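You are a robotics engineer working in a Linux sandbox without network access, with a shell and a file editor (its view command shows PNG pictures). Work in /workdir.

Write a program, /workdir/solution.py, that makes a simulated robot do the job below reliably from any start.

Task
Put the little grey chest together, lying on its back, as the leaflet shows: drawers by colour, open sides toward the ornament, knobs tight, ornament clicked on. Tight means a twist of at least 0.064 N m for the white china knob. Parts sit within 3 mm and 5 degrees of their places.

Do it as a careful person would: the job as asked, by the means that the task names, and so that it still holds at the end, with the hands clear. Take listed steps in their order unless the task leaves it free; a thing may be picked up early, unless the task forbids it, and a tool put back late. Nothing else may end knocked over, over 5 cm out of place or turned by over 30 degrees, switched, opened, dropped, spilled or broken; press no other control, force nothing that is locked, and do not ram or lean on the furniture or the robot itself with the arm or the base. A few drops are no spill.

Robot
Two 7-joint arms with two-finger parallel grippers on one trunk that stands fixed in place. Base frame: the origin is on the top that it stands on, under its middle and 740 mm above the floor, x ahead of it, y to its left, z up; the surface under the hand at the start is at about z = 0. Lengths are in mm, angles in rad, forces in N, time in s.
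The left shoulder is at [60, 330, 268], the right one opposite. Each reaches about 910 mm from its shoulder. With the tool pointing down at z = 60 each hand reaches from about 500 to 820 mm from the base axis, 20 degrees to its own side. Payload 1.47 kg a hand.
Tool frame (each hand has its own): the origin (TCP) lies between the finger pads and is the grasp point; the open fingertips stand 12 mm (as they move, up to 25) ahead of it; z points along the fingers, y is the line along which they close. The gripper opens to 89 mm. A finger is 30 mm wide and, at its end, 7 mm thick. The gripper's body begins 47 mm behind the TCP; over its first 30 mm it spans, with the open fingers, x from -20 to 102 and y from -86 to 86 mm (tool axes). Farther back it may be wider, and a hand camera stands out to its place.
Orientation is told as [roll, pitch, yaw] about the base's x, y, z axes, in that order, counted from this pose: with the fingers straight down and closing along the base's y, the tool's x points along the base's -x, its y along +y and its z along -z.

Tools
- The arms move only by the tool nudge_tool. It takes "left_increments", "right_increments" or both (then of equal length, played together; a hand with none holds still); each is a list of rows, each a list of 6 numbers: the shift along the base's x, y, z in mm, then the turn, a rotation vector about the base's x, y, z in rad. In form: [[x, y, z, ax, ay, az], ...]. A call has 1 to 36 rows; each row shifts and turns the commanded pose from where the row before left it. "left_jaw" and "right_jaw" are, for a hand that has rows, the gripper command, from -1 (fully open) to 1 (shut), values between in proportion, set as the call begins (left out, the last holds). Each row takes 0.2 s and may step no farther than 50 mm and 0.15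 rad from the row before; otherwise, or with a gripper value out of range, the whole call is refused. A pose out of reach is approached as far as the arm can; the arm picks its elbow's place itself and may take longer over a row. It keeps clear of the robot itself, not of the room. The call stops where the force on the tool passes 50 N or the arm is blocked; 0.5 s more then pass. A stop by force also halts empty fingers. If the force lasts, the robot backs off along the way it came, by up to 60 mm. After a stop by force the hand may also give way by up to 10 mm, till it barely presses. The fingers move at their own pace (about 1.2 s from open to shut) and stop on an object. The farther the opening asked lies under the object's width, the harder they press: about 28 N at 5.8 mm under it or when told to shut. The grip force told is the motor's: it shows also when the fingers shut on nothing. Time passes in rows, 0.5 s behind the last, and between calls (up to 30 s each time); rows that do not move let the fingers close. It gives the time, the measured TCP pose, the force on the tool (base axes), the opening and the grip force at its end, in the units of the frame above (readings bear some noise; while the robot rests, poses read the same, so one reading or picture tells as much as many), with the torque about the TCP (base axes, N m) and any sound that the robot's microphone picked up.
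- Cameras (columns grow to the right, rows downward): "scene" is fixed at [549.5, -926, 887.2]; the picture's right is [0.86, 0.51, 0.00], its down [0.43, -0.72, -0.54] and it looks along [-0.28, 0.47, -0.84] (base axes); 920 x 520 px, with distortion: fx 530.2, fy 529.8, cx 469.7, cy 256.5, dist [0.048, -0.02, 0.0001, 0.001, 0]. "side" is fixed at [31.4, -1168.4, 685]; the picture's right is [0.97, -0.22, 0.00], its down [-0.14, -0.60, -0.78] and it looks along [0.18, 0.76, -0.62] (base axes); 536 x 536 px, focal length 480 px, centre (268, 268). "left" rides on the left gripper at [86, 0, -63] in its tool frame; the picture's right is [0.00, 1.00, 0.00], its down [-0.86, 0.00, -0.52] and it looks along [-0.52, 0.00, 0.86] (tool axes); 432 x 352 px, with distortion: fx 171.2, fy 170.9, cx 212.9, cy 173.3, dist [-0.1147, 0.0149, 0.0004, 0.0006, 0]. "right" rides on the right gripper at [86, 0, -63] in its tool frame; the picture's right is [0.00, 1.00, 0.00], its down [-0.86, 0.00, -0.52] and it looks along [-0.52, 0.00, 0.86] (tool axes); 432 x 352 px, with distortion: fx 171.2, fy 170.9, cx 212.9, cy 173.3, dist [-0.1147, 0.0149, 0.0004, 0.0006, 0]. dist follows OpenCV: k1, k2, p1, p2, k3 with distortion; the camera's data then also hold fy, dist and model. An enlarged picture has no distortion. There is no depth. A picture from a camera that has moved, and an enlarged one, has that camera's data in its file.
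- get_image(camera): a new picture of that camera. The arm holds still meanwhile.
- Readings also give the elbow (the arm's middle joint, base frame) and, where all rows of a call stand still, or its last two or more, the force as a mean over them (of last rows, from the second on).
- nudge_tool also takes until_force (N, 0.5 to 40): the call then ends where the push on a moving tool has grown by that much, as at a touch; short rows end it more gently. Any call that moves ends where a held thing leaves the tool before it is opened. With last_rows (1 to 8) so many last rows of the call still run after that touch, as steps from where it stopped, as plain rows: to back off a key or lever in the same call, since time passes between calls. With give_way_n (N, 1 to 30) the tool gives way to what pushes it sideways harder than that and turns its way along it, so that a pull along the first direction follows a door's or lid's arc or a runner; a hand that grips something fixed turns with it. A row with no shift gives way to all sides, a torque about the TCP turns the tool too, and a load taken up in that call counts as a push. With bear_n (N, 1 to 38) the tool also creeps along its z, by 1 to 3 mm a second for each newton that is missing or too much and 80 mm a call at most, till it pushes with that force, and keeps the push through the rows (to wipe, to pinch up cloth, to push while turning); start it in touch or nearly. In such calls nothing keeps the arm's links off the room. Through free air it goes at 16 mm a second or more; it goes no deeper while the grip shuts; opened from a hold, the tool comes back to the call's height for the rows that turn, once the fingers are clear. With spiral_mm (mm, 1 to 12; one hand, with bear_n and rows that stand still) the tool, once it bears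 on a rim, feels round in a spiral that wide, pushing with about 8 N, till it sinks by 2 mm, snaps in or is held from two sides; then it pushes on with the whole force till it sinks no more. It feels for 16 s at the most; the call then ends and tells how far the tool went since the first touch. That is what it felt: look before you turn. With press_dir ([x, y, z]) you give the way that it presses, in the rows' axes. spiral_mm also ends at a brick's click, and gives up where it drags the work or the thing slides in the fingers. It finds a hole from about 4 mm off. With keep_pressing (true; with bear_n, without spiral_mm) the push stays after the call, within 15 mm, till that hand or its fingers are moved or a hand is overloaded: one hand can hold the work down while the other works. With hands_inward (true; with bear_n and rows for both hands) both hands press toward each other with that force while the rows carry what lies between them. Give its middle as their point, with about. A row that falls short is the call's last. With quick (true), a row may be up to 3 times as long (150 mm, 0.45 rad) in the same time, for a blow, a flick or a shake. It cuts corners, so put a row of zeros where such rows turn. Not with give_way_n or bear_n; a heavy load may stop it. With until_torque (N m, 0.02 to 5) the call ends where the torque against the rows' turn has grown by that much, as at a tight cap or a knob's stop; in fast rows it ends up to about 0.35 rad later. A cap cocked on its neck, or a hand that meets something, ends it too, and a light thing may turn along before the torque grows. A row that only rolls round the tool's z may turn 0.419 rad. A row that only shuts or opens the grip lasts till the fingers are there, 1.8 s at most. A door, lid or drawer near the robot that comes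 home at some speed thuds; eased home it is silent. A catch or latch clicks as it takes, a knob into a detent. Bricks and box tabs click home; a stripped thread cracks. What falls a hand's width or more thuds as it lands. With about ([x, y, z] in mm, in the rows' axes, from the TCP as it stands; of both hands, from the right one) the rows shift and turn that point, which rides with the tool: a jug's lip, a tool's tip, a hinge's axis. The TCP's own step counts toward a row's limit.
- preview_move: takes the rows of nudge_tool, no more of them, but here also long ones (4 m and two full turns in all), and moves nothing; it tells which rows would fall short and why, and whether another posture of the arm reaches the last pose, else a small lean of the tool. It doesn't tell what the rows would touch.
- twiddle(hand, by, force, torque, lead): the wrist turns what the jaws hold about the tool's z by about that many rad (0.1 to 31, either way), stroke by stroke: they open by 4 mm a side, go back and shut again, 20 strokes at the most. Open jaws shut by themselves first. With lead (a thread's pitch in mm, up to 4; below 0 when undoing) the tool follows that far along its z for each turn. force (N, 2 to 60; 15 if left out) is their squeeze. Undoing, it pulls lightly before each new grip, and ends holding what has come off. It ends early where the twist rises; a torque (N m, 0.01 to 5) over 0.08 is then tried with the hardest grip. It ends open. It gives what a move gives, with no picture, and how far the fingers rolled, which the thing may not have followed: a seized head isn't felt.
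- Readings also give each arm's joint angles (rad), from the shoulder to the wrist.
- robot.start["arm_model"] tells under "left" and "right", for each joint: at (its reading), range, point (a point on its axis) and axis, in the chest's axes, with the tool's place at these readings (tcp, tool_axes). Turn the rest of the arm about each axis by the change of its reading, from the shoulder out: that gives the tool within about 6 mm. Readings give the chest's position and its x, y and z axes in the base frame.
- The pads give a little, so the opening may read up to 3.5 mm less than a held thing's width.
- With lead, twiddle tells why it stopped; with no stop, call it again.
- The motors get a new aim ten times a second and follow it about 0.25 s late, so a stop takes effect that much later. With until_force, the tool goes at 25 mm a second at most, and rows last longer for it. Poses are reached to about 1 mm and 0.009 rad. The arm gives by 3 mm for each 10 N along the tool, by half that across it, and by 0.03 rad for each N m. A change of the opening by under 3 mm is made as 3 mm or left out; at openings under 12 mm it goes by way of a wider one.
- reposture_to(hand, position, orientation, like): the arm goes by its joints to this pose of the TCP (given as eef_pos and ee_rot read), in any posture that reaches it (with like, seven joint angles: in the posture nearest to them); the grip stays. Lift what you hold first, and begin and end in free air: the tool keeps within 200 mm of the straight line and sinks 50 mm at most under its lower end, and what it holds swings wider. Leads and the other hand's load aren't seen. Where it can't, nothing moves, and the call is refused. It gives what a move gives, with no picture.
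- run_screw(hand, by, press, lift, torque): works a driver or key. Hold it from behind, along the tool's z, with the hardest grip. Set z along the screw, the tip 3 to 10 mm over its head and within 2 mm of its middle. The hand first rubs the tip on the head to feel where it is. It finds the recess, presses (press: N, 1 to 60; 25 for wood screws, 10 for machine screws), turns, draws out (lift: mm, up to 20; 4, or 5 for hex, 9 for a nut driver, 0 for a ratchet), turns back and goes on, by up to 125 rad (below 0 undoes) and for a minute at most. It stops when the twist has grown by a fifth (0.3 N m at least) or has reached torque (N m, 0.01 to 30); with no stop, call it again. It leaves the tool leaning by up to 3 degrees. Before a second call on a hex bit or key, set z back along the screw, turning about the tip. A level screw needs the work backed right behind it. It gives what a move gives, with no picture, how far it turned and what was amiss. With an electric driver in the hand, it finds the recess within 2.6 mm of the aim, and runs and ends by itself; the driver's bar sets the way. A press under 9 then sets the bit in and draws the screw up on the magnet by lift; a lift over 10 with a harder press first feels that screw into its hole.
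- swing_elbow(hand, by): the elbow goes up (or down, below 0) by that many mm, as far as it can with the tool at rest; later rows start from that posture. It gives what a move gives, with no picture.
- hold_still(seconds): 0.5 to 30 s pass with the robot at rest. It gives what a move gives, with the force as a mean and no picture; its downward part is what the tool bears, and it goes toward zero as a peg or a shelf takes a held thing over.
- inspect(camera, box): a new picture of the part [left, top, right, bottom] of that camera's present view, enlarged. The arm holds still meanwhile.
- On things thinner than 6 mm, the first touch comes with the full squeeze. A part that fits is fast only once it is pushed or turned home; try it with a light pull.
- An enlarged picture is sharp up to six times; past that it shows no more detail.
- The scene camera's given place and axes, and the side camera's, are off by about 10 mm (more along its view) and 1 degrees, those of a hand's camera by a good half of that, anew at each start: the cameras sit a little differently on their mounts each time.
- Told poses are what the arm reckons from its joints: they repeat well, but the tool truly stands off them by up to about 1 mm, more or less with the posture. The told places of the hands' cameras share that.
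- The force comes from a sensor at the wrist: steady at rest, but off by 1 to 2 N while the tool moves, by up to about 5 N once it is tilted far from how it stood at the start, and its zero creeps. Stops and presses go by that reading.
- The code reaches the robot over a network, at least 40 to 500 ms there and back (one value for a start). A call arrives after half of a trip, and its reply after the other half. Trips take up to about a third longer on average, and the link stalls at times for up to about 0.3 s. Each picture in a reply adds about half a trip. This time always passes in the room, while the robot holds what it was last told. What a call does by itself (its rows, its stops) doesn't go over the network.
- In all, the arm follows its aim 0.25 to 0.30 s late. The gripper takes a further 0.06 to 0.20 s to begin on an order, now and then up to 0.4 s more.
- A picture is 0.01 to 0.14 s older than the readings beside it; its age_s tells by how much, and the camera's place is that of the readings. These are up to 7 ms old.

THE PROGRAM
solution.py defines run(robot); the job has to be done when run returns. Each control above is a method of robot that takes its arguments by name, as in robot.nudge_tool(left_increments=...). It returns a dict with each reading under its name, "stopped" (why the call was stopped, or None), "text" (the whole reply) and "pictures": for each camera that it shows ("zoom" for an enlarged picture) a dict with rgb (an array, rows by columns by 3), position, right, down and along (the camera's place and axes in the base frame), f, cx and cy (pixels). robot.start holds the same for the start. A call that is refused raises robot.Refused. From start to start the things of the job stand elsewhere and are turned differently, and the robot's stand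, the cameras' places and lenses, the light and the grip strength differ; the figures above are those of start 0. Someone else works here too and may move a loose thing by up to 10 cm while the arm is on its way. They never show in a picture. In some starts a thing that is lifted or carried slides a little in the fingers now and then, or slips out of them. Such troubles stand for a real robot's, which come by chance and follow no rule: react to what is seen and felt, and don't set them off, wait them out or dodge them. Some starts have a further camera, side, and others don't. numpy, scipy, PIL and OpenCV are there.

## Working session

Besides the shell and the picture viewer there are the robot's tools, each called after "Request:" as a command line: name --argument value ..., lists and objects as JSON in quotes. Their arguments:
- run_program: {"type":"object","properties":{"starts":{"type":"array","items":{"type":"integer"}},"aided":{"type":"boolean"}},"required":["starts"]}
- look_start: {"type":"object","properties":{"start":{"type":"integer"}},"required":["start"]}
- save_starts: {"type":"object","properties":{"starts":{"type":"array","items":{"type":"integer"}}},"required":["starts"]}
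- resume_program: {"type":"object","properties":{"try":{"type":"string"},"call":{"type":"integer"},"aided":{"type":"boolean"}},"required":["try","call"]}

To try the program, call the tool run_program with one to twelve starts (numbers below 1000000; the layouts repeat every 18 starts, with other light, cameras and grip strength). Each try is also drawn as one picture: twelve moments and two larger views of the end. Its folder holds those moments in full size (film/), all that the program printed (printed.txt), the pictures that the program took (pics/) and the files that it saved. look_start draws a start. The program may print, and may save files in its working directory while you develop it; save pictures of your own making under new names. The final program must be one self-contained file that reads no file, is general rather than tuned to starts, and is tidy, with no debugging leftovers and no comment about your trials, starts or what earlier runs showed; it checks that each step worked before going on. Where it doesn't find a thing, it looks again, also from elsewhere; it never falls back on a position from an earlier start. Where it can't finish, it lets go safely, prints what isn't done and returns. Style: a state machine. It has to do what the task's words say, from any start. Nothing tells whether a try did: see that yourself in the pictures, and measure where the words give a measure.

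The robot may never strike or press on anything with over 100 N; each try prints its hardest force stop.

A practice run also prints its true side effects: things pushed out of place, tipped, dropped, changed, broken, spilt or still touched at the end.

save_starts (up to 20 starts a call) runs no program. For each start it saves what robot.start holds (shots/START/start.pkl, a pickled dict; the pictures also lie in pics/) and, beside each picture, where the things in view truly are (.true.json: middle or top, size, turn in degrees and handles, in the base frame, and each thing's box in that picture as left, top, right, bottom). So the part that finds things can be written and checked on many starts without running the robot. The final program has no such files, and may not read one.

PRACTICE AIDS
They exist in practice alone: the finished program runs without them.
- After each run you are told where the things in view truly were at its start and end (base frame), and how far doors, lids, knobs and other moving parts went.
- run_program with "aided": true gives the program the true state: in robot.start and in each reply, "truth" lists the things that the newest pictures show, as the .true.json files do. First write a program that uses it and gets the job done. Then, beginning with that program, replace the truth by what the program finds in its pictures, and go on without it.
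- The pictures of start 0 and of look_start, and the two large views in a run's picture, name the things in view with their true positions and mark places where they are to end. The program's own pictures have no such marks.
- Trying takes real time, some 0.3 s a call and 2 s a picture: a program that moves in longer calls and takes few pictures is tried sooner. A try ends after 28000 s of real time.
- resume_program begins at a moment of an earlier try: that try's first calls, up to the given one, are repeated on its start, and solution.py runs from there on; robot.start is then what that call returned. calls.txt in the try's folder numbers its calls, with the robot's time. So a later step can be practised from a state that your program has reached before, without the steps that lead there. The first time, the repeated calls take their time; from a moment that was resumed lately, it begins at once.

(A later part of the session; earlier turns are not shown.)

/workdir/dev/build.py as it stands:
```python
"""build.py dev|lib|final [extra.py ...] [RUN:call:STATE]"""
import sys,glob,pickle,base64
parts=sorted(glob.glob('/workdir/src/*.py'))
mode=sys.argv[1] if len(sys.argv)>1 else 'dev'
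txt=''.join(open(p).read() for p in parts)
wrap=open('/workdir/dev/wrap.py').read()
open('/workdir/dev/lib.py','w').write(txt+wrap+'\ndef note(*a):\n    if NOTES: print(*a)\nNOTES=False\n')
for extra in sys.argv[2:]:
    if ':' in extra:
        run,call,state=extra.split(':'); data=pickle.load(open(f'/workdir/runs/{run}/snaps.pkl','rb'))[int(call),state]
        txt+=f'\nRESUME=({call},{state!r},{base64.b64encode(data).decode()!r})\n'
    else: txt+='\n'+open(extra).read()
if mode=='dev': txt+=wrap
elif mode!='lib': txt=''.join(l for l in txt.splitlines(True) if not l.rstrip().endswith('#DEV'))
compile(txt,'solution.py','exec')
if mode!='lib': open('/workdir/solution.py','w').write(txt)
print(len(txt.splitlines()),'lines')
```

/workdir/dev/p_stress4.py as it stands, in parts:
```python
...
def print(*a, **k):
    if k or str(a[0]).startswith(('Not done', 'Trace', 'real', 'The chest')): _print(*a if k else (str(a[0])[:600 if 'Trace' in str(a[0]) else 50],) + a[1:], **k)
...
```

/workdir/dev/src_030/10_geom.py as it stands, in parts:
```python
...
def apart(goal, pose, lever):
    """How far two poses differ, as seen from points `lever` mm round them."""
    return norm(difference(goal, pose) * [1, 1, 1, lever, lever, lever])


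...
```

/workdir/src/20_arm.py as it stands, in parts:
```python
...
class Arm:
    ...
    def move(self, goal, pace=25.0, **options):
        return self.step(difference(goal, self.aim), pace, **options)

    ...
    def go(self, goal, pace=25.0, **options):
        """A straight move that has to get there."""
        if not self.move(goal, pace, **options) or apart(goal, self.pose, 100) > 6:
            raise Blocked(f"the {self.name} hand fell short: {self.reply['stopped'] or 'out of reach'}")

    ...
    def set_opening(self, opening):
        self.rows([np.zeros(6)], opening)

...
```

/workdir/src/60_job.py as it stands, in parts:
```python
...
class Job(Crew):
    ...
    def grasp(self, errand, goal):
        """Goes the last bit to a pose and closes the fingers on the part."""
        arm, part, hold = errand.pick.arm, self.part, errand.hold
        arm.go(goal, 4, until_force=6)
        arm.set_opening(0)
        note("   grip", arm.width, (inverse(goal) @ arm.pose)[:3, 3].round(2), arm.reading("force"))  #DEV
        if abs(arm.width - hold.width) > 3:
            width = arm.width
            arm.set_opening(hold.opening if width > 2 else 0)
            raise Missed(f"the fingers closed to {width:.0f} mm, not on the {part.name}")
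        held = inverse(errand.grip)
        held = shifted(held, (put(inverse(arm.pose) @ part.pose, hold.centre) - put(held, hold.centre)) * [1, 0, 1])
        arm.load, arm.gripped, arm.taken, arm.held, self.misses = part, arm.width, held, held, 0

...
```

```bash
cd /workdir && python dev/calls.py 035_start16 1219 1222 q | cut -c1-420; python dev/calls.py 035_start16 1274 1276 q | cut -c1-420; echo; python dev/calls.py 034_start16 750 752 q | cut -c1-420; python dev/calls.py 034_start16 766 771 q | cut -c1-300; echo; python dev/calls.py 027_start70 592 595 q | cut -c1-300;  python dev/calls.py 029_start88 702 705 q | cut -c1-300; python - <<'EOF'
import json
for run in ['035_start16','034_start16','027_start70','029_start88']:
    for l in open(f'runs/{run}/log.jsonl'):
        d=json.loads(l)
        if d['name']=='preview_move' and 'short' in d['reply'].get('text',''): print(run,d['n'],d['reply']['text'][:330])
EOF
sed -n 140,244p src/20_arm.py; sed -n 120,197p src/15_shapes.py
```

```text
1219 get_ima r {'camera': 'right'} 
1220 inspect r {'camera': 'right', 'box': [172, 126, 258, 196]} 
1221 nudge_t r 5r [-13.     9.69 -50.59][ 0 -1  0] until_force=15 -> t3106.2 [216.4, -322.4, 66.2] [-0.002, 0.297, -0.571] F[0.3, 0.2, 0.7] T[-0.07, 0.03, 0.01] w39.9 q[ 1.64 -0.78 -1.47  2.7   2.43 -0.93  1.42] right joints allow a turn about the tool's z of: [2.443, -5.061]
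1222 nudge_t r 9r [ -8.03   5.25 -30.58][1 0 0] until_force=6 -> t3109.0 [209.0, -316.9, 37.9] [0.0, 0.295, -0.571] F[-0.5, -0.3, 1.3] T[-0.04, -0.06, -0.01] w39.9 q[ 1.74 -0.75 -1.59  2.74  2.36 -0.82  1.47] right joints allow a turn about the tool's z of: [2.443, -0.175] | stopped in row 9 (right hand): the force on the tool changed by as much as was asked; the commanded pose now lies on the row's line, as far alon
1274 inspect r {'camera': 'right', 'box': [171, 126, 257, 195]} 
1275 nudge_t r 5r [-12.75   9.32 -50.71][ 0 -1  0] until_force=15 -> t3233.7 [216.0, -323.0, 69.0] [-0.002, 0.302, -0.637] F[0.2, -0.4, 0.5] T[0.02, 0.03, -0.02] w40.3 q[ 1.61 -0.79 -1.45  2.7   2.44 -0.93  1.45] right joints allow a turn about the tool's z of: [2.443, -5.061]
1276 nudge_t r 9r [ -7.47   5.51 -30.94][ 0 -1  0] until_force=6 -> t3236.4 [208.4, -317.0, 39.1] [0.0, 0.3, -0.636] F[-0.7, 0.4, 1.2] T[-0.03, -0.07, 0.04] w40.3 q[ 1.7  -0.75 -1.57  2.74  2.37 -0.81  1.5 ] right joints allow a turn about the tool's z of: [2.443, -0.175] | stopped in row 9 (right hand): the force on the tool changed by as much as was asked; the commanded pose now lies on the row's line, as far along

750 inspect r {'camera': 'right', 'box': [172, 126, 258, 197]} 
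751 nudge_t r 5r [-12.25   9.78 -50.59][0 0 0] until_force=15 -> t2074.4 [216.9, -321.9, 66.5] [0.0, 0.301, -0.576] F[0.0, -0.3, 0.6] T[0.02, -0.01, -0.01] w39.9 q[ 1.64 -0.78 -1.48  2.69  2.44 -0.92  1.41] right joints allow a turn about the tool's z of: [2.443, -5.061]
752 nudge_t r 9r [ -8.15   5.07 -30.7 ][0 0 0] until_force=6 -> t2077.1 [209.4, -317.0, 37.8] [0.002, 0.298, -0.576] F[-0.8, -1.0, 1.6] T[0.09, -0.15, -0.04] w39.9 q[ 1.74 -0.75 -1.59  2.73  2.37 -0.82  1.46] right joints allow a turn about the tool's z of: [2.443, -0.175] | stopped in row 9 (right hand): the force on the tool changed by as much as was asked; the commanded pose now lies on the row's line, as far alon
766 inspect r {'camera': 'left', 'box': [175, 135, 253, 198]} 
767 nudge_t l 5r [ -2.09 -14.07 -50.53][0 0 0] until_force=15 -> t2109.8 [203.0, -294.8, 71.3] [0.0, 0.302, 1.52] F[0.5, -0.5, -0.7] T[0.0, 0.16, 0.01] w39.5 q[ 1.03  0.62  0.32  1.79 -0.18  0.48 -0.2 ] left joints allow a turn about the tool's z of: [0.524, -4.014]
768 nudge_t l 9r [ -0.46  -9.65 -30.52][0 0 0] until_force=6 -> t2112.2 [202.5, -304.8, 43.7] [-0.005, 0.303, 1.52] F[0.1, 0.1, 2.0] T[0.04, -0.03, 0.05] w39.5 q[ 1.07  0.7   0.29  1.75 -0.21  0.44 -0.18] left joints allow a turn about the tool's z of: [0.524, 0.0]
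769 nudge_t l 1r [0. 0. 0.][0 0 0] left_jaw=1.0 -> t2113.7 [202.7, -304.8, 42.9] [0.0, 0.297, 1.522] F[1.1, 0.0, 0.4] T[-0.01, 0.12, 0.01] w23.9 q[ 1.06  0.7   0.3   1.74 -0.21  0.45 -0.18] left joints allow a turn about the tool's z of: [0.524, -4.014]
770 nudge_t l 6r [ 0.    0.   82.96][0 0 0]  -> t2115.5 [202.7, -304.2, 124.9] [0.002, 0.297, 1.522] F[0.4, -0.2, -0.9] T[-0.03, 0.13, 0.0] w23.9 q[ 1.02  0.56  0.35  1.72 -0.16  0.61 -0.2 ] left joints allow a turn about the tool's z of: [0.0, -3.84]
771 nudge_t l 7r [ 85.    50.88 114.85][0 0 0]  -> t2117.6 [287.2, -253.6, 239.6] [0.003, 0.297, 1.522] F[0.4, -0.7, -0.6] T[0.04, 0.15, 0.0] w23.9 q[ 0.81  0.35  0.41  1.67 -0.01  0.87 -0.44] left joints allow a turn about the tool's z of: [3.142, -3.665]

592 nudge_t r 8r [ -8.24   5.   -30.5 ][ 0  0 -1] until_force=6 -> t1858.8 [207.7, -317.4, 35.7] [0.0, 0.302, -0.527] F[-1.4, -0.8, 0.3] T[0.11, -0.2, -0.06] w40.0 q[ 1.76 -0.75 -1.61  2.73  2.36 -0.82  1.43] right joints allow a turn about the tool's z of: [2.443, -0.175]
593 nudge_t r 1r [0. 0. 0.][0 0 0] right_jaw=1.0 -> t1860.4 [207.6, -317.4, 35.8] [0.0, 0.302, -0.527] F[-1.3, -0.7, 0.1] T[0.11, -0.18, -0.05] w24.0 q[ 1.76 -0.75 -1.61  2.73  2.36 -0.82  1.43] right joints allow a turn about the tool's z of: [2.443, -0.175]
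594 nudge_t r 7r [ 0.   0.  84.8][0 0 0]  -> t1862.6 [207.7, -317.2, 120.5] [-0.001, 0.302, -0.528] F[-0.7, -0.6, -0.7] T[0.1, -0.07, -0.04] w24.0 q[ 1.5  -0.81 -1.22  2.68  2.57 -1.08  1.36] right joints allow a turn about the tool's z of: [2.443, -5.061]
595 nudge_t r 6r [ 77.51 -12.32 119.5 ][0 0 0]  -> t1864.7 [284.8, -330.0, 239.8] [0.0, 0.302, -0.527] F[-1.4, -0.7, -0.3] T[0.11, -0.19, -0.06] w24.0 q[ 1.64 -0.81 -1.19  2.23  2.68 -1.44  1.27] right joints allow a turn about the tool's z of: [2.269, -4.712]
702 nudge_t r 9r [ -8.25   4.89 -30.66][0 0 0] until_force=6 -> t2006.5 [208.6, -316.1, 35.6] [-0.002, 0.298, -0.522] F[-1.0, -2.3, 2.0] T[0.36, -0.2, -0.11] w40.0 q[ 1.78 -0.75 -1.61  2.73  2.36 -0.82  1.44] right joints allow a turn about the tool's z of: [2.443, -0.175]
703 nudge_t r 1r [0. 0. 0.][0 0 0] right_jaw=1.0 -> t2008.0 [208.2, -316.0, 35.3] [0.004, 0.302, -0.527] F[-0.7, -2.9, 1.4] T[0.37, -0.16, -0.15] w24.0 q[ 1.77 -0.75 -1.61  2.73  2.36 -0.82  1.43] right joints allow a turn about the tool's z of: [2.443, -0.175]
704 nudge_t r 7r [ 0.   0.  85.3][0 0 0]  -> t2010.2 [208.5, -316.0, 121.4] [0.004, 0.304, -0.527] F[-0.5, -2.8, 1.1] T[0.35, -0.13, -0.15] w24.0 q[ 1.52 -0.82 -1.22  2.67  2.57 -1.09  1.36] right joints allow a turn about the tool's z of: [2.443, -5.061]
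705 nudge_t r 6r [ 76.7  -12.26 118.97][0 0 0]  -> t2012.1 [285.3, -328.3, 240.2] [0.004, 0.304, -0.527] F[-0.6, -3.0, 1.2] T[0.38, -0.16, -0.16] w24.0 q[ 1.64 -0.81 -1.18  2.23  2.68 -1.44  1.27] right joints allow a turn about the tool's z of: [2.269, -4.712]
035_start16 1207 left hand would fall short: row 1, 2 (row 1: the arm would meet the other arm; short by 6.0 mm and 0.0 rad; another posture of the arm reaches the last pose)
035_start16 1232 left hand would fall short: row 1, 2 (row 1: the arm would meet the other arm; short by 5.0 mm and 0.0 rad; no clear posture reaches the last pose from here; it does with the tool turned by [-0.244, 0.087, 0.0] rad about the base axes)
035_start16 1262 left hand would fall short: row 1, 2 (row 1: the arm would meet the other arm; short by 20.0 mm and 0.0 rad; another posture of the arm reaches the last pose)
035_start16 1286 left hand would fall short: row 1, 2 (row 1: the arm would meet the other arm; short by 5.0 mm and 0.0 rad; another posture of the arm reaches the last pose)
035_start16 1326 left hand would fall short: row 1, 2 (row 1: the arm would meet the other arm; short by 21.0 mm and 0.0 rad; another posture of the arm reaches the last pose)
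035_start16 1350 left hand would fall short: row 1, 2 (row 1: the arm would meet the other arm; short by 5.0 mm and 0.0 rad; another posture of the arm reaches the last pose)
035_start16 1389 left hand would fall short: row 1, 2 (row 1: the arm would meet the other arm; short by 32.0 mm and 0.0 rad; no clear posture reaches the last pose from here; it does with the tool turned by [-0.209, 0.157, 0.0] rad about the base axes)
034_start16 734 left hand would fall short: row 2 (row 2: the arm would meet the robot's body; short by 8.0 mm and 0.0 rad; no clear posture reaches the last pose from here; it does with the tool turned by [0.017, 0.244, -0.07] rad about the base axes)
034_start16 737 left hand would fall short: row 1, 2 (row 1: the arm would meet the other arm; short by 6.0 mm and 0.0 rad; another posture of the arm reaches the last pose)
027_start70 575 left hand would fall short: row 2 (row 2: the arm would meet the robot's body; short by 8.0 mm and 0.0 rad; no clear posture reaches the last pose from here; it does with the tool turned by [0.0, 0.244, -0.07] rad about the base axes)
027_start70 578 left hand would fall short: row 1, 2 (row 1: the arm would meet the other arm; short by 46.0 mm and 0.0 rad; no clear posture reaches the last pose from here; it does with the tool turned by [-0.227, -0.122, 0.0] rad about the base axes)
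029_start88 688 left hand would fall short: row 1, 2 (row 1: the arm would meet the other arm; short by 27.0 mm and 0.0 rad; no clear posture reaches the last pose from here; it does with the tool turned by [-0.244, -0.07, 0.0] rad about the base axes)
            pose, points, axes = self.forward(joints)
            error = difference(goal, pose) * [1, 1, 1, 300, 300, 300]
            if norm(error) < 0.3:
                joints[[0, 2, 6]] = wrap(joints[[0, 2, 6]]) if fresh else joints[[0, 2, 6]]
                return joints if self.within_range(joints) and abs(joints[2]) < 1.9 else None
            slope = np.hstack([np.cross(axes, pose[:3, 3] - points), axes * 300])[free]
            step = np.linalg.solve(slope @ slope.T + 25 * np.eye(6), slope @ error)
            joints[free] += step / max(1, 2 * abs(step).max())
        return None

    def links(self, joints):
        """Nine balls round the shoulder and the upper arm, then those round the elbow, the forearm and the wrist."""
        pose, points, axes = self.forward(joints)
        up = 70 * unit(points[2] - points[1])
        return np.vstack([between(cheek, cheek + up, 2, 68) for cheek in points[1] + np.outer((-40, 40), axes[1])]
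                         + [between(points[1], points[2], 5, 70),
                            between(points[3] - 50 * axes[3], points[3] + 85 * axes[3], 2, 60),
                            between(points[3], points[4], 6, 65),
                            between(points[5] - 35 * axes[5], points[5] + 35 * axes[5], 2, 50),
                            between(points[5], pose[:3, 3] - 235 * pose[:3, 2], 2, 52)])

    def body(self):
        """Balls round all of the arm as it stands, but for its camera and the slit that it sees through."""
        hand = hand_balls(max(self.width, 20))[2:]
        return np.vstack([self.column, self.links(self.joints), carried(self.pose, hand)])

    def load_balls(self):
        """Balls in the tool frame that fill what the fingers hold."""
        return carried(self.held, self.load.kind.shape.balls()) if self.load else np.zeros((0, 4))

    def call(self, control, expected=None, **arguments):
        """Calls one of the robot's controls and makes sure that the fingers still have their load."""
        self.reply = getattr(self.robot, control)(**arguments)
        if expected is None or self.reply["stopped"] or apart(expected, self.pose, 100) > 3:
            self.aim = self.pose
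        else:
            self.aim = changed(expected, difference(self.pose, expected) * [0.4, 0.4, 0.4, 0.2, 0.2, 0.2])
        if self.load and self.width < self.gripped - 2.5:
            part, self.load = self.load, None
            part.pose = self.pose @ self.held
            raise Lost(f"the {part.name} left the fingers")
        return self.reply

    def rows(self, rows, opening=None, **options):
        """Plays rows of increments; an opening in mm, if given, is set as they begin."""
        options[f"{self.name}_increments"] = np.asarray(rows, float).tolist()
        if opening is not None:
            options[f"{self.name}_jaw"] = float(np.clip(1 - opening / 44.4, -1, 1))
        return self.call("nudge_tool", changed(self.aim, np.sum(rows, axis=0)), **options)

    def step(self, change, pace=25.0, **options):
        """Shifts and turns the tool in even rows of at most `pace` mm; tells whether it went all the way."""
        count = math.ceil(max(norm(change[:3]) / pace, norm(change[3:]) / 0.12, 1))
        for first in range(0, count, 36):
            if self.rows([change / count] * min(count - first, 36), **options)["stopped"]:
                return False
        return True

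    def move(self, goal, pace=25.0, **options):
        return self.step(difference(goal, self.aim), pace, **options)

    def sink_to(self, height, pace, **options):
        return self.step(np.r_[0, 0, height - self.aim[2, 3], 0, 0, 0], pace, **options)

    def go(self, goal, pace=25.0, **options):
        """A straight move that has to get there."""
        if not self.move(goal, pace, **options) or apart(goal, self.pose, 100) > 6:
            raise Blocked(f"the {self.name} hand fell short: {self.reply['stopped'] or 'out of reach'}")

    def settle(self, goal, points, within):
        """Sends the tool to a pose again and again, till these points on it stand right as seen from above."""
        for _ in range(5):
            self.move(goal, 4)
            if np.linalg.norm((put(self.pose, points) - put(goal, points))[:, :2], axis=1).max() < within:
                return

    def set_opening(self, opening):
        self.rows([np.zeros(6)], opening)

    def legs(self, start, end):
        """Postures on the way to `end`, so close that between them the tool keeps near the straight line."""
        path = np.array([self.forward(joints)[0][:3, 3] for joints in np.linspace(start, end, 9)])
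        astray = np.linalg.norm(path - np.linspace(path[0], path[-1], 9), axis=1).max()
        if astray < 170 and path[:, 2].min() > path[[0, -1], 2].min() - 35:
            return [end]
        return self.legs(start, (start + end) / 2) + self.legs((start + end) / 2, end)

    def reposture(self, end, last_pose=None, halvings=3):
        """Goes by the joints to a posture; `last_pose` is the tool's exact pose there, if that matters."""
        for joints in self.legs(self.joints, end):
            goal = last_pose if joints is end and last_pose is not None else self.forward(joints)[0]
            angles = Rotation.from_matrix(goal[:3, :3] * [-1, 1, -1]).as_euler("xyz")
            try:
                self.call("reposture_to", goal, hand=self.name, position=goal[:3, 3].tolist(),
                          orientation=angles.tolist(), like=joints.tolist())
            except self.robot.Refused:
                note("   refused", halvings, self.joints.round(2), joints.round(2))  #DEV
                if not halvings:
                    raise
                self.reposture((self.joints + joints) / 2, None, halvings - 1)
                self.reposture(joints, goal, halvings - 1)
            if apart(goal, self.pose, 100) > 10:
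                raise Blocked(f"the {self.name} arm stopped on its way: {self.reply['stopped']}")
            if abs(self.joints - joints)[[1, 3, 4, 5]].max() > 0.4:
                raise Astray(f"the {self.name} arm took another posture")
    def opening(self):
        return self.width + 2 * CLEARANCE


@dataclass(eq=False)
class Kind:
    """How parts of one kind lie, are held and go into the chest."""
    shape: Shape
    holds: list         # in which it can be put into its seat
    spare_holds: list   # in which it can only be moved about
    rests: list         # the ways it may lie: what points up, and how many quarter turns set it upright
    twins: tuple        # the turns about its z that leave it the same
    stands: float       # the height of its foot before it is first taken
    entry: float        # the height of its foot where it first meets its seat
    hover: float        # the gap above that from which the seat is sighted
    floor: float        # how low the fingertips may go over the chest
    home: float         # how deep it has to go before it is let go
    press: tuple        # the x on it and the fingers' opening at which its top is pressed and felt

    def all_rests(self):
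        """Each pose in which it may lie: as it is supplied, and on the bare bench."""
        return [frame(Z * self.stands)] + [self.shape.lying(up) for up, _ in self.rests[not self.stands:]]

    def nearest_rest(self, pose):
        """Of the ways it may lie, that nearest to a pose."""
        return max(self.rests, key=lambda rest: unit(rest[0]) @ pose[2, :3])

    def nearest_twin(self, pose, other):
        """Of the poses in which a part would look just as in this one, that nearest to another."""
        twins = [turn_of(pose[:3, :3].T @ other[:3, :3])[2]] if len(self.twins) > 2 else self.twins
        return min((pose @ flat(0, 0, 0, twin) for twin in twins), key=lambda twin: apart(twin, other, 100))


ENDS, ALL_ROUND = (0, math.pi), tuple(np.arange(12) * math.tau / 12)
BOARD_RESTS = [(Z, 0), (Y, 1), (-Y, 1)]
LONG_DIVIDERS, SHORT_DIVIDERS = (
    Kind(shape, holds=[Hold((0, 0, 56), Y, 6)],
         spare_holds=[Hold((x, 0, z), *grip) for x in (-far, far) for z, grip in ((33, (Z, 66)), (45, (Y, 6)))],
         rests=BOARD_RESTS, twins=ENDS, stands=8, entry=RIM, hover=7, floor=RIM + 1.5, home=38, press=(press, 0))
    for shape, far, press in ((LONG_DIVIDER, 70, 0), (SHORT_DIVIDER, 44, 22)))
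DRAWERS = Kind(
    DRAWER, holds=[Hold((0, 0, 62), X, 56.5)],
    spare_holds=[Hold((0, 0, 63), Y, 48.5), Hold((0, -2, 20), X, 56.5)],
    rests=[(Z, 0), (X, 1), (-X, 1), (Y, 1), (0.048 * Z - Y, 1), (0.37 * Y - Z, 2), (-0.37 * Y - Z, 2)],
    twins=(0,), stands=0, entry=RIM, hover=9, floor=FRONT + 1.5, home=30, press=(0, 20))
KNOBS = Kind(
    KNOB, holds=[Hold((0, 0, 17), heading(angle), 24) for angle in ALL_ROUND[:6]],
    spare_holds=[Hold((0, 0, 13.5), heading(angle), 24) for angle in ALL_ROUND[:6]],
    rests=[(Z, 0), (X + 0.26 * Z, 1), (X, 1), (-Z, 2)],
    twins=ALL_ROUND, stands=0, entry=FRONT + 9, hover=17, floor=FRONT + 2, home=2.2, press=(0, 0))
ORNAMENTS = Kind(
    ORNAMENT, holds=[Hold((0, 0, 10), Y, 22)],
    spare_holds=[Hold((end * x, 0, z), *grip) for end in (-1, 1)
                 for x, z, grip in ((33, 6, (Z, 12)), (33, 10, (Y, 22)), (42, 2, (Y, 22)))],
    rests=BOARD_RESTS + [(-Z, 2)], twins=ENDS, stands=0, entry=78, hover=9, floor=79, home=1.5, press=(0, 0))


@dataclass(eq=False)
class Part:
    name: str
    kind: Kind
    colour: str
    seat: np.ndarray            # its place in the chest's frame, whose y points to the ornament
    pose: np.ndarray = None     # where it was last seen
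    seated: bool = False
    done: bool = False


def leaflet():
    """The parts, in the order of the leaflet's steps."""
    cells = {"green": (64, 28), "yellow": (0, 28), "pink": (-64, 28),
             "purple": (64, -28), "blue": (0, -28), "teal": (-64, -28)}
    return ([Part("long divider", LONG_DIVIDERS, "wood", flat(0, 0, FLOOR, 0))]
            + [Part(f"{side} short divider", SHORT_DIVIDERS, "wood", flat(x, 0, FLOOR, math.pi / 2))
               for side, x in (("right", 32), ("left", -32))]
            + [Part(f"{colour} drawer", DRAWERS, colour, flat(*at, FLOOR, 0)) for colour, at in cells.items()]
            + [Part(f"{colour} drawer's knob", KNOBS, "white", flat(*at, FRONT, 0)) for colour, at in cells.items()]
            + [Part("ornament", ORNAMENTS, "gold", flat(0, PEGS[1], RIM, 0))])
```

```bash
cd /workdir && cp -r src dev/src_bak8 && grep -n "def apart" -A6 src/10_geom.py && cat > /tmp/e.py <<'EOF'
from dev.ed import *
sub('20_arm.py','''    def go(self, goal, pace=25.0, **options):
        """A straight move that has to get there."""
        if not self.move(goal, pace, **options) or apart(goal, self.pose, 100) > 6:
''','''    def go(self, goal, pace=25.0, leeway=0.0, **options):
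        """A straight move that has to get there; a touch may end it up to `leeway` mm too soon."""
        allowed = 6 if self.move(goal, pace, **options) else leeway
        if apart(goal, self.pose, 100) > allowed:
''')
sub('60_job.py','''        arm.go(goal, 4, until_force=6)
        arm.set_opening(0)
''','''        arm.go(goal, 4, leeway=3.5, until_force=6)
        arm.set_opening(0)
''')
EOF
PYTHONPATH=. python /tmp/e.py && python dev/calls.py 035_start16 1287 1296 | cut -c1-330; sed -n 1190,1195p runs/035_start16/calls.txt | cut -c1-150; python dev/build.py dev 035_start16:1192:PICK
```

```text
88:def apart(goal, pose, lever):
89-    """How far two poses differ, as seen from points `lever` mm round them."""
90-    return norm(difference(goal, pose) * [1, 1, 1, lever, lever, lever])
91-
92-
93-def unit(vectors):
94-    return vectors / np.maximum(np.linalg.norm(vectors, axis=-1, keepdims=True), 1e-9)
1287 nudge_t l 1r [0. 0. 0.][0 0 0] left_jaw=1.0 -> t3269.3 [298.8, -303.4, 239.9] [0.002, 0.002, 2.503] F[0.1, -0.7, 0.2] T[0.06, 0.05, 0.0] w0.0 left joints allow a turn about the tool's z of: [3.84, -2.618]
1288 repostu l to [ 278. -230.  240.] like [0.68 0.18 0.48 1.97 0.3  0.59 2.38] -> t3272.3 [278.5, -229.6, 240.2] [0.003, -0.501, -1.685] F[-0.1, -0.6, -0.4] T[0.03, 0.1, 0.04] w0.0 
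1289 preview l 2r [ -73.41  -72.2  -177.29][0 1 0]  every row is in reach
1290 nudge_t l 4r [-47.27 -21.81 -70.49][0 1 0]  -> t3273.9 [231.7, -251.3, 169.2] [0.003, -0.499, -1.686] F[0.2, -0.9, -0.3] T[0.08, 0.14, 0.03] w0.0 left joints allow a turn about the tool's z of: [6.283, -0.698]
1291 nudge_t l 5r [-21.82 -10.04 -32.04][0 1 0] until_force=15 -> t3276.2 [209.3, -262.3, 137.3] [0.002, -0.501, -1.686] F[0.2, -1.2, -0.4] T[0.1, 0.13, 0.02] w0.0 left joints allow a turn about the tool's z of: [6.283, -0.873]
1292 nudge_t l 11r [ -4.47 -40.19 -74.56][0 0 0] until_force=6 -> t3280.2 [205.1, -302.6, 63.1] [0.003, -0.501, -1.686] F[0.2, -0.5, 0.1] T[0.04, 0.11, 0.03] w0.0 left joints allow a turn about the tool's z of: [3.665, -1.047]
1293 nudge_t l 25r [  0.     0.   -37.08][0 0 0] until_force=3 -> t3283.1 [204.9, -302.6, 49.9] [0.003, -0.501, -1.686] F[-0.1, -0.6, -0.4] T[0.01, 0.08, 0.06] w0.0 left joints allow a turn about the tool's z of: [3.665, -1.047] | stopped in row 11 (left hand): the force on the tool changed by as much as was asked; the commanded
1294 nudge_t l 19r [-24.94  31.27   0.  ][0 0 0] bear_n=3 press_dir=[0, 0, -1] -> t3287.5 [179.7, -270.2, 28.6] [0.003, -0.501, -1.686] F[-0.2, -0.5, -0.4] T[0.02, 0.06, 0.08] w0.0 left joints allow a turn about the tool's z of: [3.316, -1.222]
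1295 nudge_t l 11r [  0.     0.   108.79][0 0 0]  -> t3290.4 [179.4, -270.0, 137.3] [0.003, -0.501, -1.686] F[0.2, -0.8, -0.3] T[0.04, 0.12, 0.03] w0.0 left joints allow a turn about the tool's z of: [3.142, -0.873]
1296 nudge_t l 1r [0.31 2.73 5.02][0 0 0]  -> t3291.3 [179.8, -267.8, 142.4] [0.003, -0.501, -1.686] F[0.1, -0.9, -0.5] T[0.05, 0.12, 0.04] w0.0 left joints allow a turn about the tool's z of: [3.142, -0.873]
1190 3046.0 s nudge_tool
1191 3047.5 s nudge_tool
1192 3050.3 s nudge_tool
1193 3056.0 s nudge_tool
1194 3057.8 s nudge_tool
1195 3058.9 s nudge_tool
2338 lines
```

Request:
resume_program --try "035_start16" --call 1192

```text
start 16: the program ran to its end; ended at 3142 s after 131 calls; force stops 0; side effects: none; picture: runs/036_start16/film.png
truly, at the start (base frame, mm): little grey chest middle [351.0, -273.0, 39.0], turned 78.0 degrees; long divider middle [427.0, -592.0, 41.0], turned -103.0 degrees; short divider middle [349.0, -574.0, 41.0], turned -103.0 degrees; short divider middle [388.0, -583.0, 41.0], turned -103.0 degrees; small pink drawer middle [441.0, -71.0, 40.0], turned -113.0 degrees; small yellow drawer middle [42.0, -118.0, 40.0], turned 121.0 degrees; small green drawer middle [249.0, -74.0, 40.0], turned -8.0 degrees; small teal drawer middle [371.0, 32.0, 40.0], turned -140.0 degrees; small blue drawer middle [147.0, -51.0, 40.0], turned -77.0 degrees; small purple drawer middle [334.0, -62.0, 40.0], turned -115.0 degrees; white china knob middle [161.0, -391.0, 13.0], turned 17.0 degrees; white china knob middle [152.0, -453.0, 13.0], turned 0.0 degrees; white china knob middle [215.0, -443.0, 13.0], turned -175.0 degrees; white china knob middle [202.0, -313.0, 13.0], turned -115.0 degrees; white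 china knob middle [221.0, -508.0, 13.0], turned -94.0 degrees; white china knob middle [152.0, -548.0, 13.0], turned -107.0 degrees
truly, at the end (base frame, mm): little grey chest middle [350.0, -274.0, 39.0], turned 77.0 degrees; long divider middle [357.0, -275.0, 38.0], turned -103.0 degrees; short divider middle [350.0, -306.0, 38.0], turned -13.0 degrees; short divider middle [364.0, -244.0, 38.0], turned -13.0 degrees; small pink drawer middle [315.0, -331.0, 45.0], turned 76.0 degrees; small yellow drawer middle [330.0, -269.0, 45.0], turned 77.0 degrees; small green drawer middle [344.0, -207.0, 45.0], turned 77.0 degrees; small teal drawer middle [369.0, -344.0, 45.0], turned 78.0 degrees; small blue drawer middle [383.0, -281.0, 45.0], turned 77.0 degrees; small purple drawer middle [398.0, -219.0, 45.0], turned 77.0 degrees; white china knob middle [330.0, -269.0, 88.0], turned -146.0 degrees; white china knob middle [394.0, -270.0, 86.0], turned -92.0 degrees; white china knob middle [315.0, -331.0, 88.0], turned -22.0 degrees; white china knob middle [369.0, -344.0, 88.0], turned 176.0 degrees; white china knob middle [344.0, -207.0, 88.0], turned -16.0 degrees; white china knob middle [222.0, -328.0, 13.0], turned -122.0 degrees
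PICK: the left arm cannot go down from this posture
The chest is put together.
real time 478 calls 131 MB 152 cpu 21
```

```bash
cd /workdir && cat runs/036_start16/notes.txt | cut -c1-200; ls runs/036_start16 runs/036_start16/film; ls runs/036_start16/pics | head -8; head -3 runs/036_start16/calls.txt; sed -n 1190,1195p runs/036_start16/calls.txt
```

```text
[2775s n0 c1192 r0] PICK teal drawer's knob
   errand left [1.21 0.87 0.   0.72 0.   1.55 0.64] -21 28 True [ 203. -315.    0.]
!!! PICK: the left arm cannot go down from this posture
[2802s n10 c1202 r33] RECOVER teal drawer's knob
[2802s n10 c1202 r33] PICK teal drawer's knob
   errand right [ 1.65 -0.87 -1.16  2.24  2.65 -1.46  1.36] -29 19 True [ 203. -315.    0.]
   seen 0.96 26 [-0.271  1.114  0.     0.     0.     0.004]
   close 0.99 160 [ 0.766  0.137 -0.33   0.    -0.     0.022]
   grip 23.6 [-0.48 -0.31 -2.45] [ 0.2 -0.6  0.6]
[2843s n28 c1220 r89] SET_ASIDE teal drawer's knob
   refused 3 [ 1.91 -0.98 -1.06  2.17  1.83 -0.52  0.8 ] [ 2.23 -1.23 -0.93  2.14  0.89  0.35  0.36]
   refused 2 [ 1.91 -0.98 -1.06  2.17  1.83 -0.52  0.8 ] [ 2.07 -1.11 -1.    2.16  1.36 -0.08  0.58]
   refused 1 [ 2.   -1.05 -1.03  2.14  1.67 -0.31  0.61] [ 2.07 -1.11 -1.    2.16  1.36 -0.08  0.58]
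   aside [-0.11  1.32  0.05] [-0.2 -0.2  0.8] [280.  20.   0.]
[2868s n43 c1232 r123] PICK teal drawer's knob
   errand right [ 1.01 -0.19  0.    2.21  0.    1.12 -0.04] 28 28 False [280.  20.   0.]
   seen 0.86 30 [0.141 0.257 0.    0.    0.    0.01 ]
   close 0.9 170 [ 0.131 -0.555  0.105  0.001 -0.     0.   ]
   grip 23.6 [0.52 0.31 0.27] [ 0.5 -1.  -0.3]
[2891s n57 c1246 r147] CARRY teal drawer's knob
   chest 0.9 314 [-0.96  -0.082 -0.005  0.     0.    -0.009]
[2896s n61 c1250 r156] AIM teal drawer's knob
   held 0 [0.67 0.67] 39 [ 1.37   1.113  0.013 -0.    -0.    -0.   ] [ 1.099  1.124  0.313 -0.    -0.    -0.   ]
   held 0 [0.81 0.82] 158 [ 1.407  1.557 -0.308  0.    -0.     0.   ] [ 1.779  1.56  -0.711  0.    -0.     0.   ]
   chest 0.78 772 [-0.065 -0.489  1.094 -0.002 -0.     0.001]
   drawer 0.87 164 [ 0.044 -0.28   0.07  -0.    -0.     0.002]
[2900s n65 c1254 r166] INSERT teal drawer's knob
   aimed [-0.4 -0.3  2.2  1.9  3.5  0.2] [ 0.6 -1.  -0.5] [0.12 0.12 0.  ]
   first True [ 0.  -0.5 -3.7 -5.1 -0.5  1.2] [ 0.6 -0.8 -0.4] [0.01 0.08 0.  ] False
   down [ 0.  -0.5 -3.7 -5.1 -0.5  1.2] [ 0.2 -0.6  0.6] [0.   0.08 0.  ] True
[2907s n68 c1257 r176] TIGHTEN teal drawer's knob
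   twiddle [   -2.6    -1.3    -4.     -0.1     2.5 -2000.8] 2.007 2 None
   twiddle [   -1.5    -0.2    -6.1     6.9   -11.4 -2576.7] 12.008 5 None
   twiddle [   -1.9    -0.1    -7.7    -6.8   -10.8 -2577.7] 12.008 5 None
   twiddle [   -1.6    -0.7    -9.9    -3.7    -6.9 -1501.7] 11.31 6 the twist at the wrist rose to the torque asked for
[3060s n75 c1264 r399] CHECK teal drawer's knob
   press None -0.14 [ 0.8 -0.6  0.6]
[3067s n79 c1268 r404] NEXT teal drawer's knob
[3067s n79 c1268 r405] PICK ornament
   errand right [-1.17 -0.21 -0.    2.23  0.    1.12 -1.83] 28 28 False [ 220. -706.    0.]
   seen 0.87 45 [-0.532 -0.253  0.     0.     0.    -0.004]
   close 0.96 183 [ 0.115 -0.457 -0.198 -0.     0.    -0.   ]
   grip 22.0 [ 0.28 -0.03  0.22] [ 0.3 -0.7  0.4]
[3091s n93 c1282 r424] CARRY ornament
   chest 0.86 353 [ 0.789 -0.066  0.088  0.    -0.001 -0.002]
[3096s n97 c1286 r430] AIM ornament
   held 0 [0.8  0.8  0.76 0.61 0.76 0.8 ] 60 [-0.537  1.38  -0.052  0.    -0.    -0.001] [-0.469  1.374 -0.213  0.    -0.001 -0.001]
   held 0 [0.94 0.94 0.95 0.9  0.76 0.95] 174 [-0.935  1.663 -0.438  0.    -0.002 -0.002] [-0.697  1.651 -0.747  0.    -0.001 -0.002]
   chest 0.82 805 [-0.249  0.091  0.863  0.    -0.001  0.002]
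[3101s n101 c1290 r437] INSERT ornament
   aimed [ 0.3 -0.   2.1 -4.   1.5  1.1] [ 0.4 -0.8  0.5] [0.08 0.07 0.  ]
   first False [-0.1 -0.4 -1.4 -4.   1.5  1.1] [ 0.2 -1.2 -0.1] [-0.05  0.01  0.01] True
   down [ 0.  -0.6 -1.5 -4.  -0.5  1.1] [-0.8 -1.7  2.4] [-0.03  0.01  0.03] False
[3106s n104 c1293 r443] BACK_OFF ornament
[3107s n105 c1294 r444] AIM ornament
   held 0 [0.91 0.92 0.93 0.91 0.69 0.91] 61 [-0.543  1.106 -0.11   0.    -0.     0.   ] [-0.345  1.103 -0.596  0.    -0.001 -0.   ]
   held 0 [0.97 0.95 0.91 0.91 0.79 0.95] 174 [-0.375  1.483 -0.408 -0.    -0.001 -0.001] [-0.188  1.47  -0.659 -0.    -0.002 -0.001]
   chest 0.8 814 [-0.079  0.174  0.602  0.001 -0.     0.   ]
[3109s n109 c1298 r449] INSERT ornament
   aimed [ 0.7  0.3  2.6 -3.   1.5 -0.6] [ 0.3 -0.5  0.3] [0.04 0.07 0.  ]
   first False [ 0.3  0.2 -1.8 -3.   1.5 -0.6] [ 0.3 -0.9  0. ] [0.03 0.02 0.02] True
   down [ 0.3  0.1 -1.8 -3.   1.5 -0.6] [ 0.2 -1.1  0. ] [0.01 0.03 0.02] False
[3119s n117 c1306 r458] CLICK ornament
   press 33 2.06 [ 0.1 -0.4  0.9]
   pressed 0.66 [-14.1  -8.2  32. ] True
[3129s n123 c1312 r467] CHECK ornament
   press None 0.96 [0.2 0.  1.1]
[3134s n127 c1316 r472] NEXT ornament
[3134s n127 c1316 r472] FINISH 
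runs/036_start16:
calls.txt
film
film.png
log.jsonl
notes.txt
pics
printed.txt
snaps.pkl
solution.py

runs/036_start16/film:
00_0s.png
01_56s.png
02_159s.png
03_258s.png
04_405s.png
05_624s.png
06_1029s.png
07_1276s.png
08_1580s.png
09_1950s.png
10_2683s.png
11_3142s.png
1286_right.json
1286_right.png
1287_zoom.json
1287_zoom.png
1315_right.json
1315_right.png
1316_zoom.json
1316_zoom.png
1 1.0 s nudge_tool
2 1.9 s nudge_tool
3 4.5 s reposture_to
1190 2771.3 s nudge_tool
1191 2772.2 s nudge_tool
1192 2775.4 s nudge_tool
1193 2782.1 s nudge_tool
1194 2783.9 s nudge_tool
1195 2785.0 s nudge_tool
```

View /workdir/runs/036_start16/film.png

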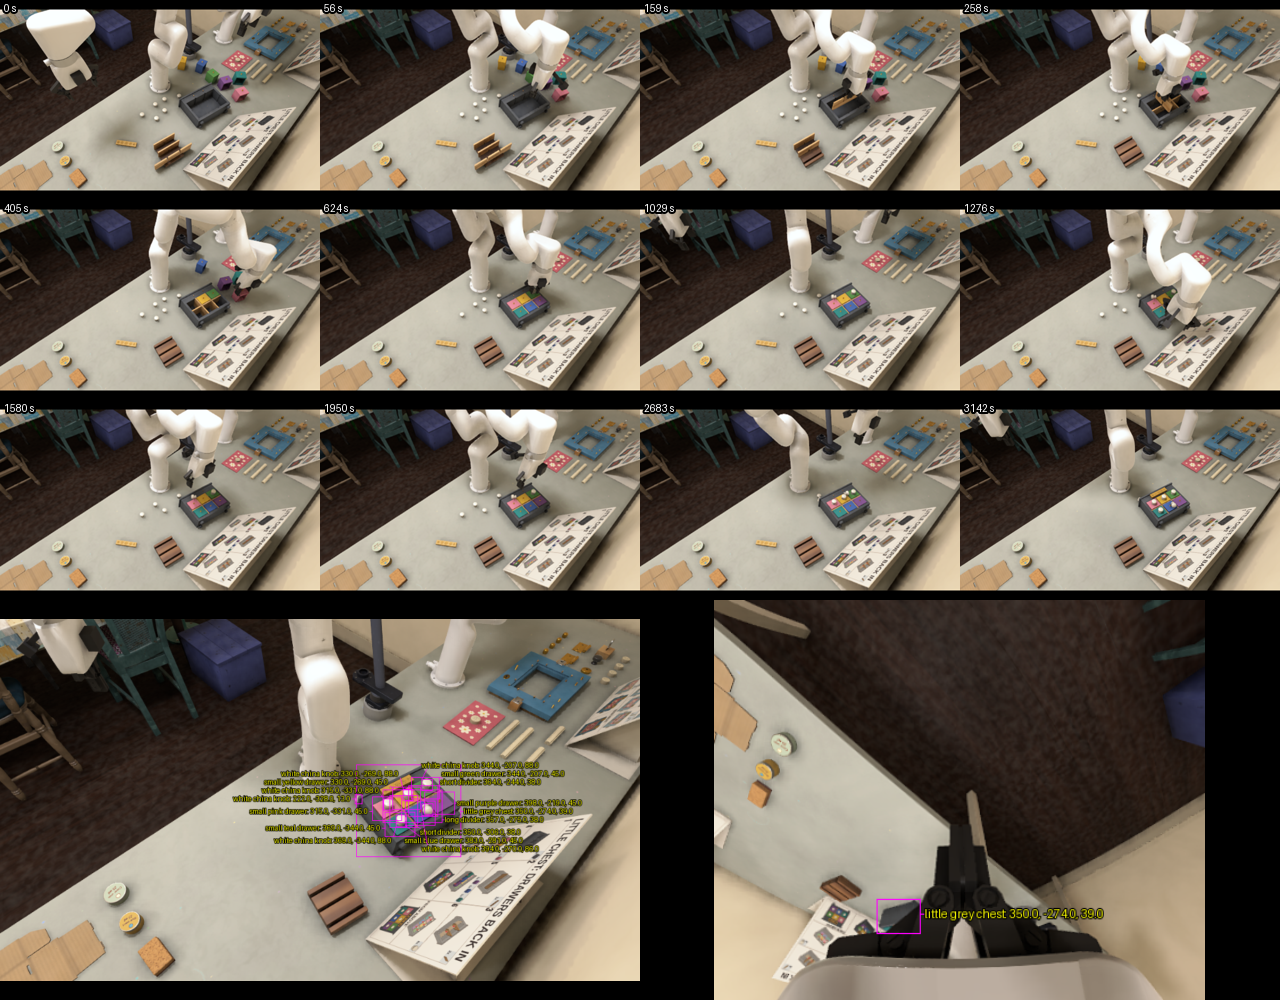

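```bash
cd /workdir && python dev/build.py final && awk 'length>120{print FNR": "length}' solution.py; grep -n -i "DEV\|note(\|snapshot\|truth\|open(\|pickle\|trial\|start [0-9]" solution.py; python - <<'EOF'
import ast,re,collections
src=open('solution.py').read(); t=ast.parse(src)
words=collections.Counter(re.findall(r'[A-Za-z_]\w*',src))
states={'survey','next','pick','carry','aim','insert','back_off','tighten','click','check','set_aside','hand_over','recover','find_part','drag','find_chest','reroute','revisit','pull_out','finish'}
for n in ast.walk(t):
    names=[]
    if isinstance(n,(ast.FunctionDef,ast.ClassDef)): names=[n.name]
    elif isinstance(n,ast.Name) and isinstance(n.ctx,ast.Store): names=[n.id]
    elif isinstance(n,(ast.Import,ast.ImportFrom)): names=[a.asname or a.name for a in n.names]
    elif isinstance(n,ast.Attribute) and isinstance(n.ctx,ast.Store): names=[n.attr]
    for x in names:
        if words[x]<2 and x not in states and x!='_': print('once:',x,n.lineno)
# locals stored but never loaded
for f in ast.walk(t):
    if isinstance(f,ast.FunctionDef):
        st={n.id for n in ast.walk(f) if isinstance(n,ast.Name) and isinstance(n.ctx,ast.Store)}|{a.arg for a in f.args.args}
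        ld={n.id for n in ast.walk(f) if isinstance(n,ast.Name) and isinstance(n.ctx,ast.Load)}
        for x in st-ld-{'_','self'}: print('unused local',f.name,x)
print('trailing ws',[i+1 for i,l in enumerate(src.split('\n')) if l!=l.rstrip()])
print('3 blank', len(re.findall(r'\n\n\n\n',src)))
EOF
cp solution.py dev/final_037.py; rm -rf dev/src_037; cp -r src dev/src_037
```

```text
2249 lines
1093:    half, chance, count, trials = shape.half, np.random.default_rng(0), 60, 30
1097:        steps = chance.normal(0, scale, (count, trials, 6)) * (chance.random((count, trials, 6)) < 0.5)
1100:        rotations = np.repeat(rotations, trials, axis=0)
1101:        places = np.repeat(places, trials, axis=0) + np.einsum("nij,nj->ni", rotations, 16 * steps[:, :3])
1107:        best = scores.reshape(count, trials).argmax(axis=1) + np.arange(count) * trials
once: __post_init__ 126
trailing ws []
3 blank 0
```

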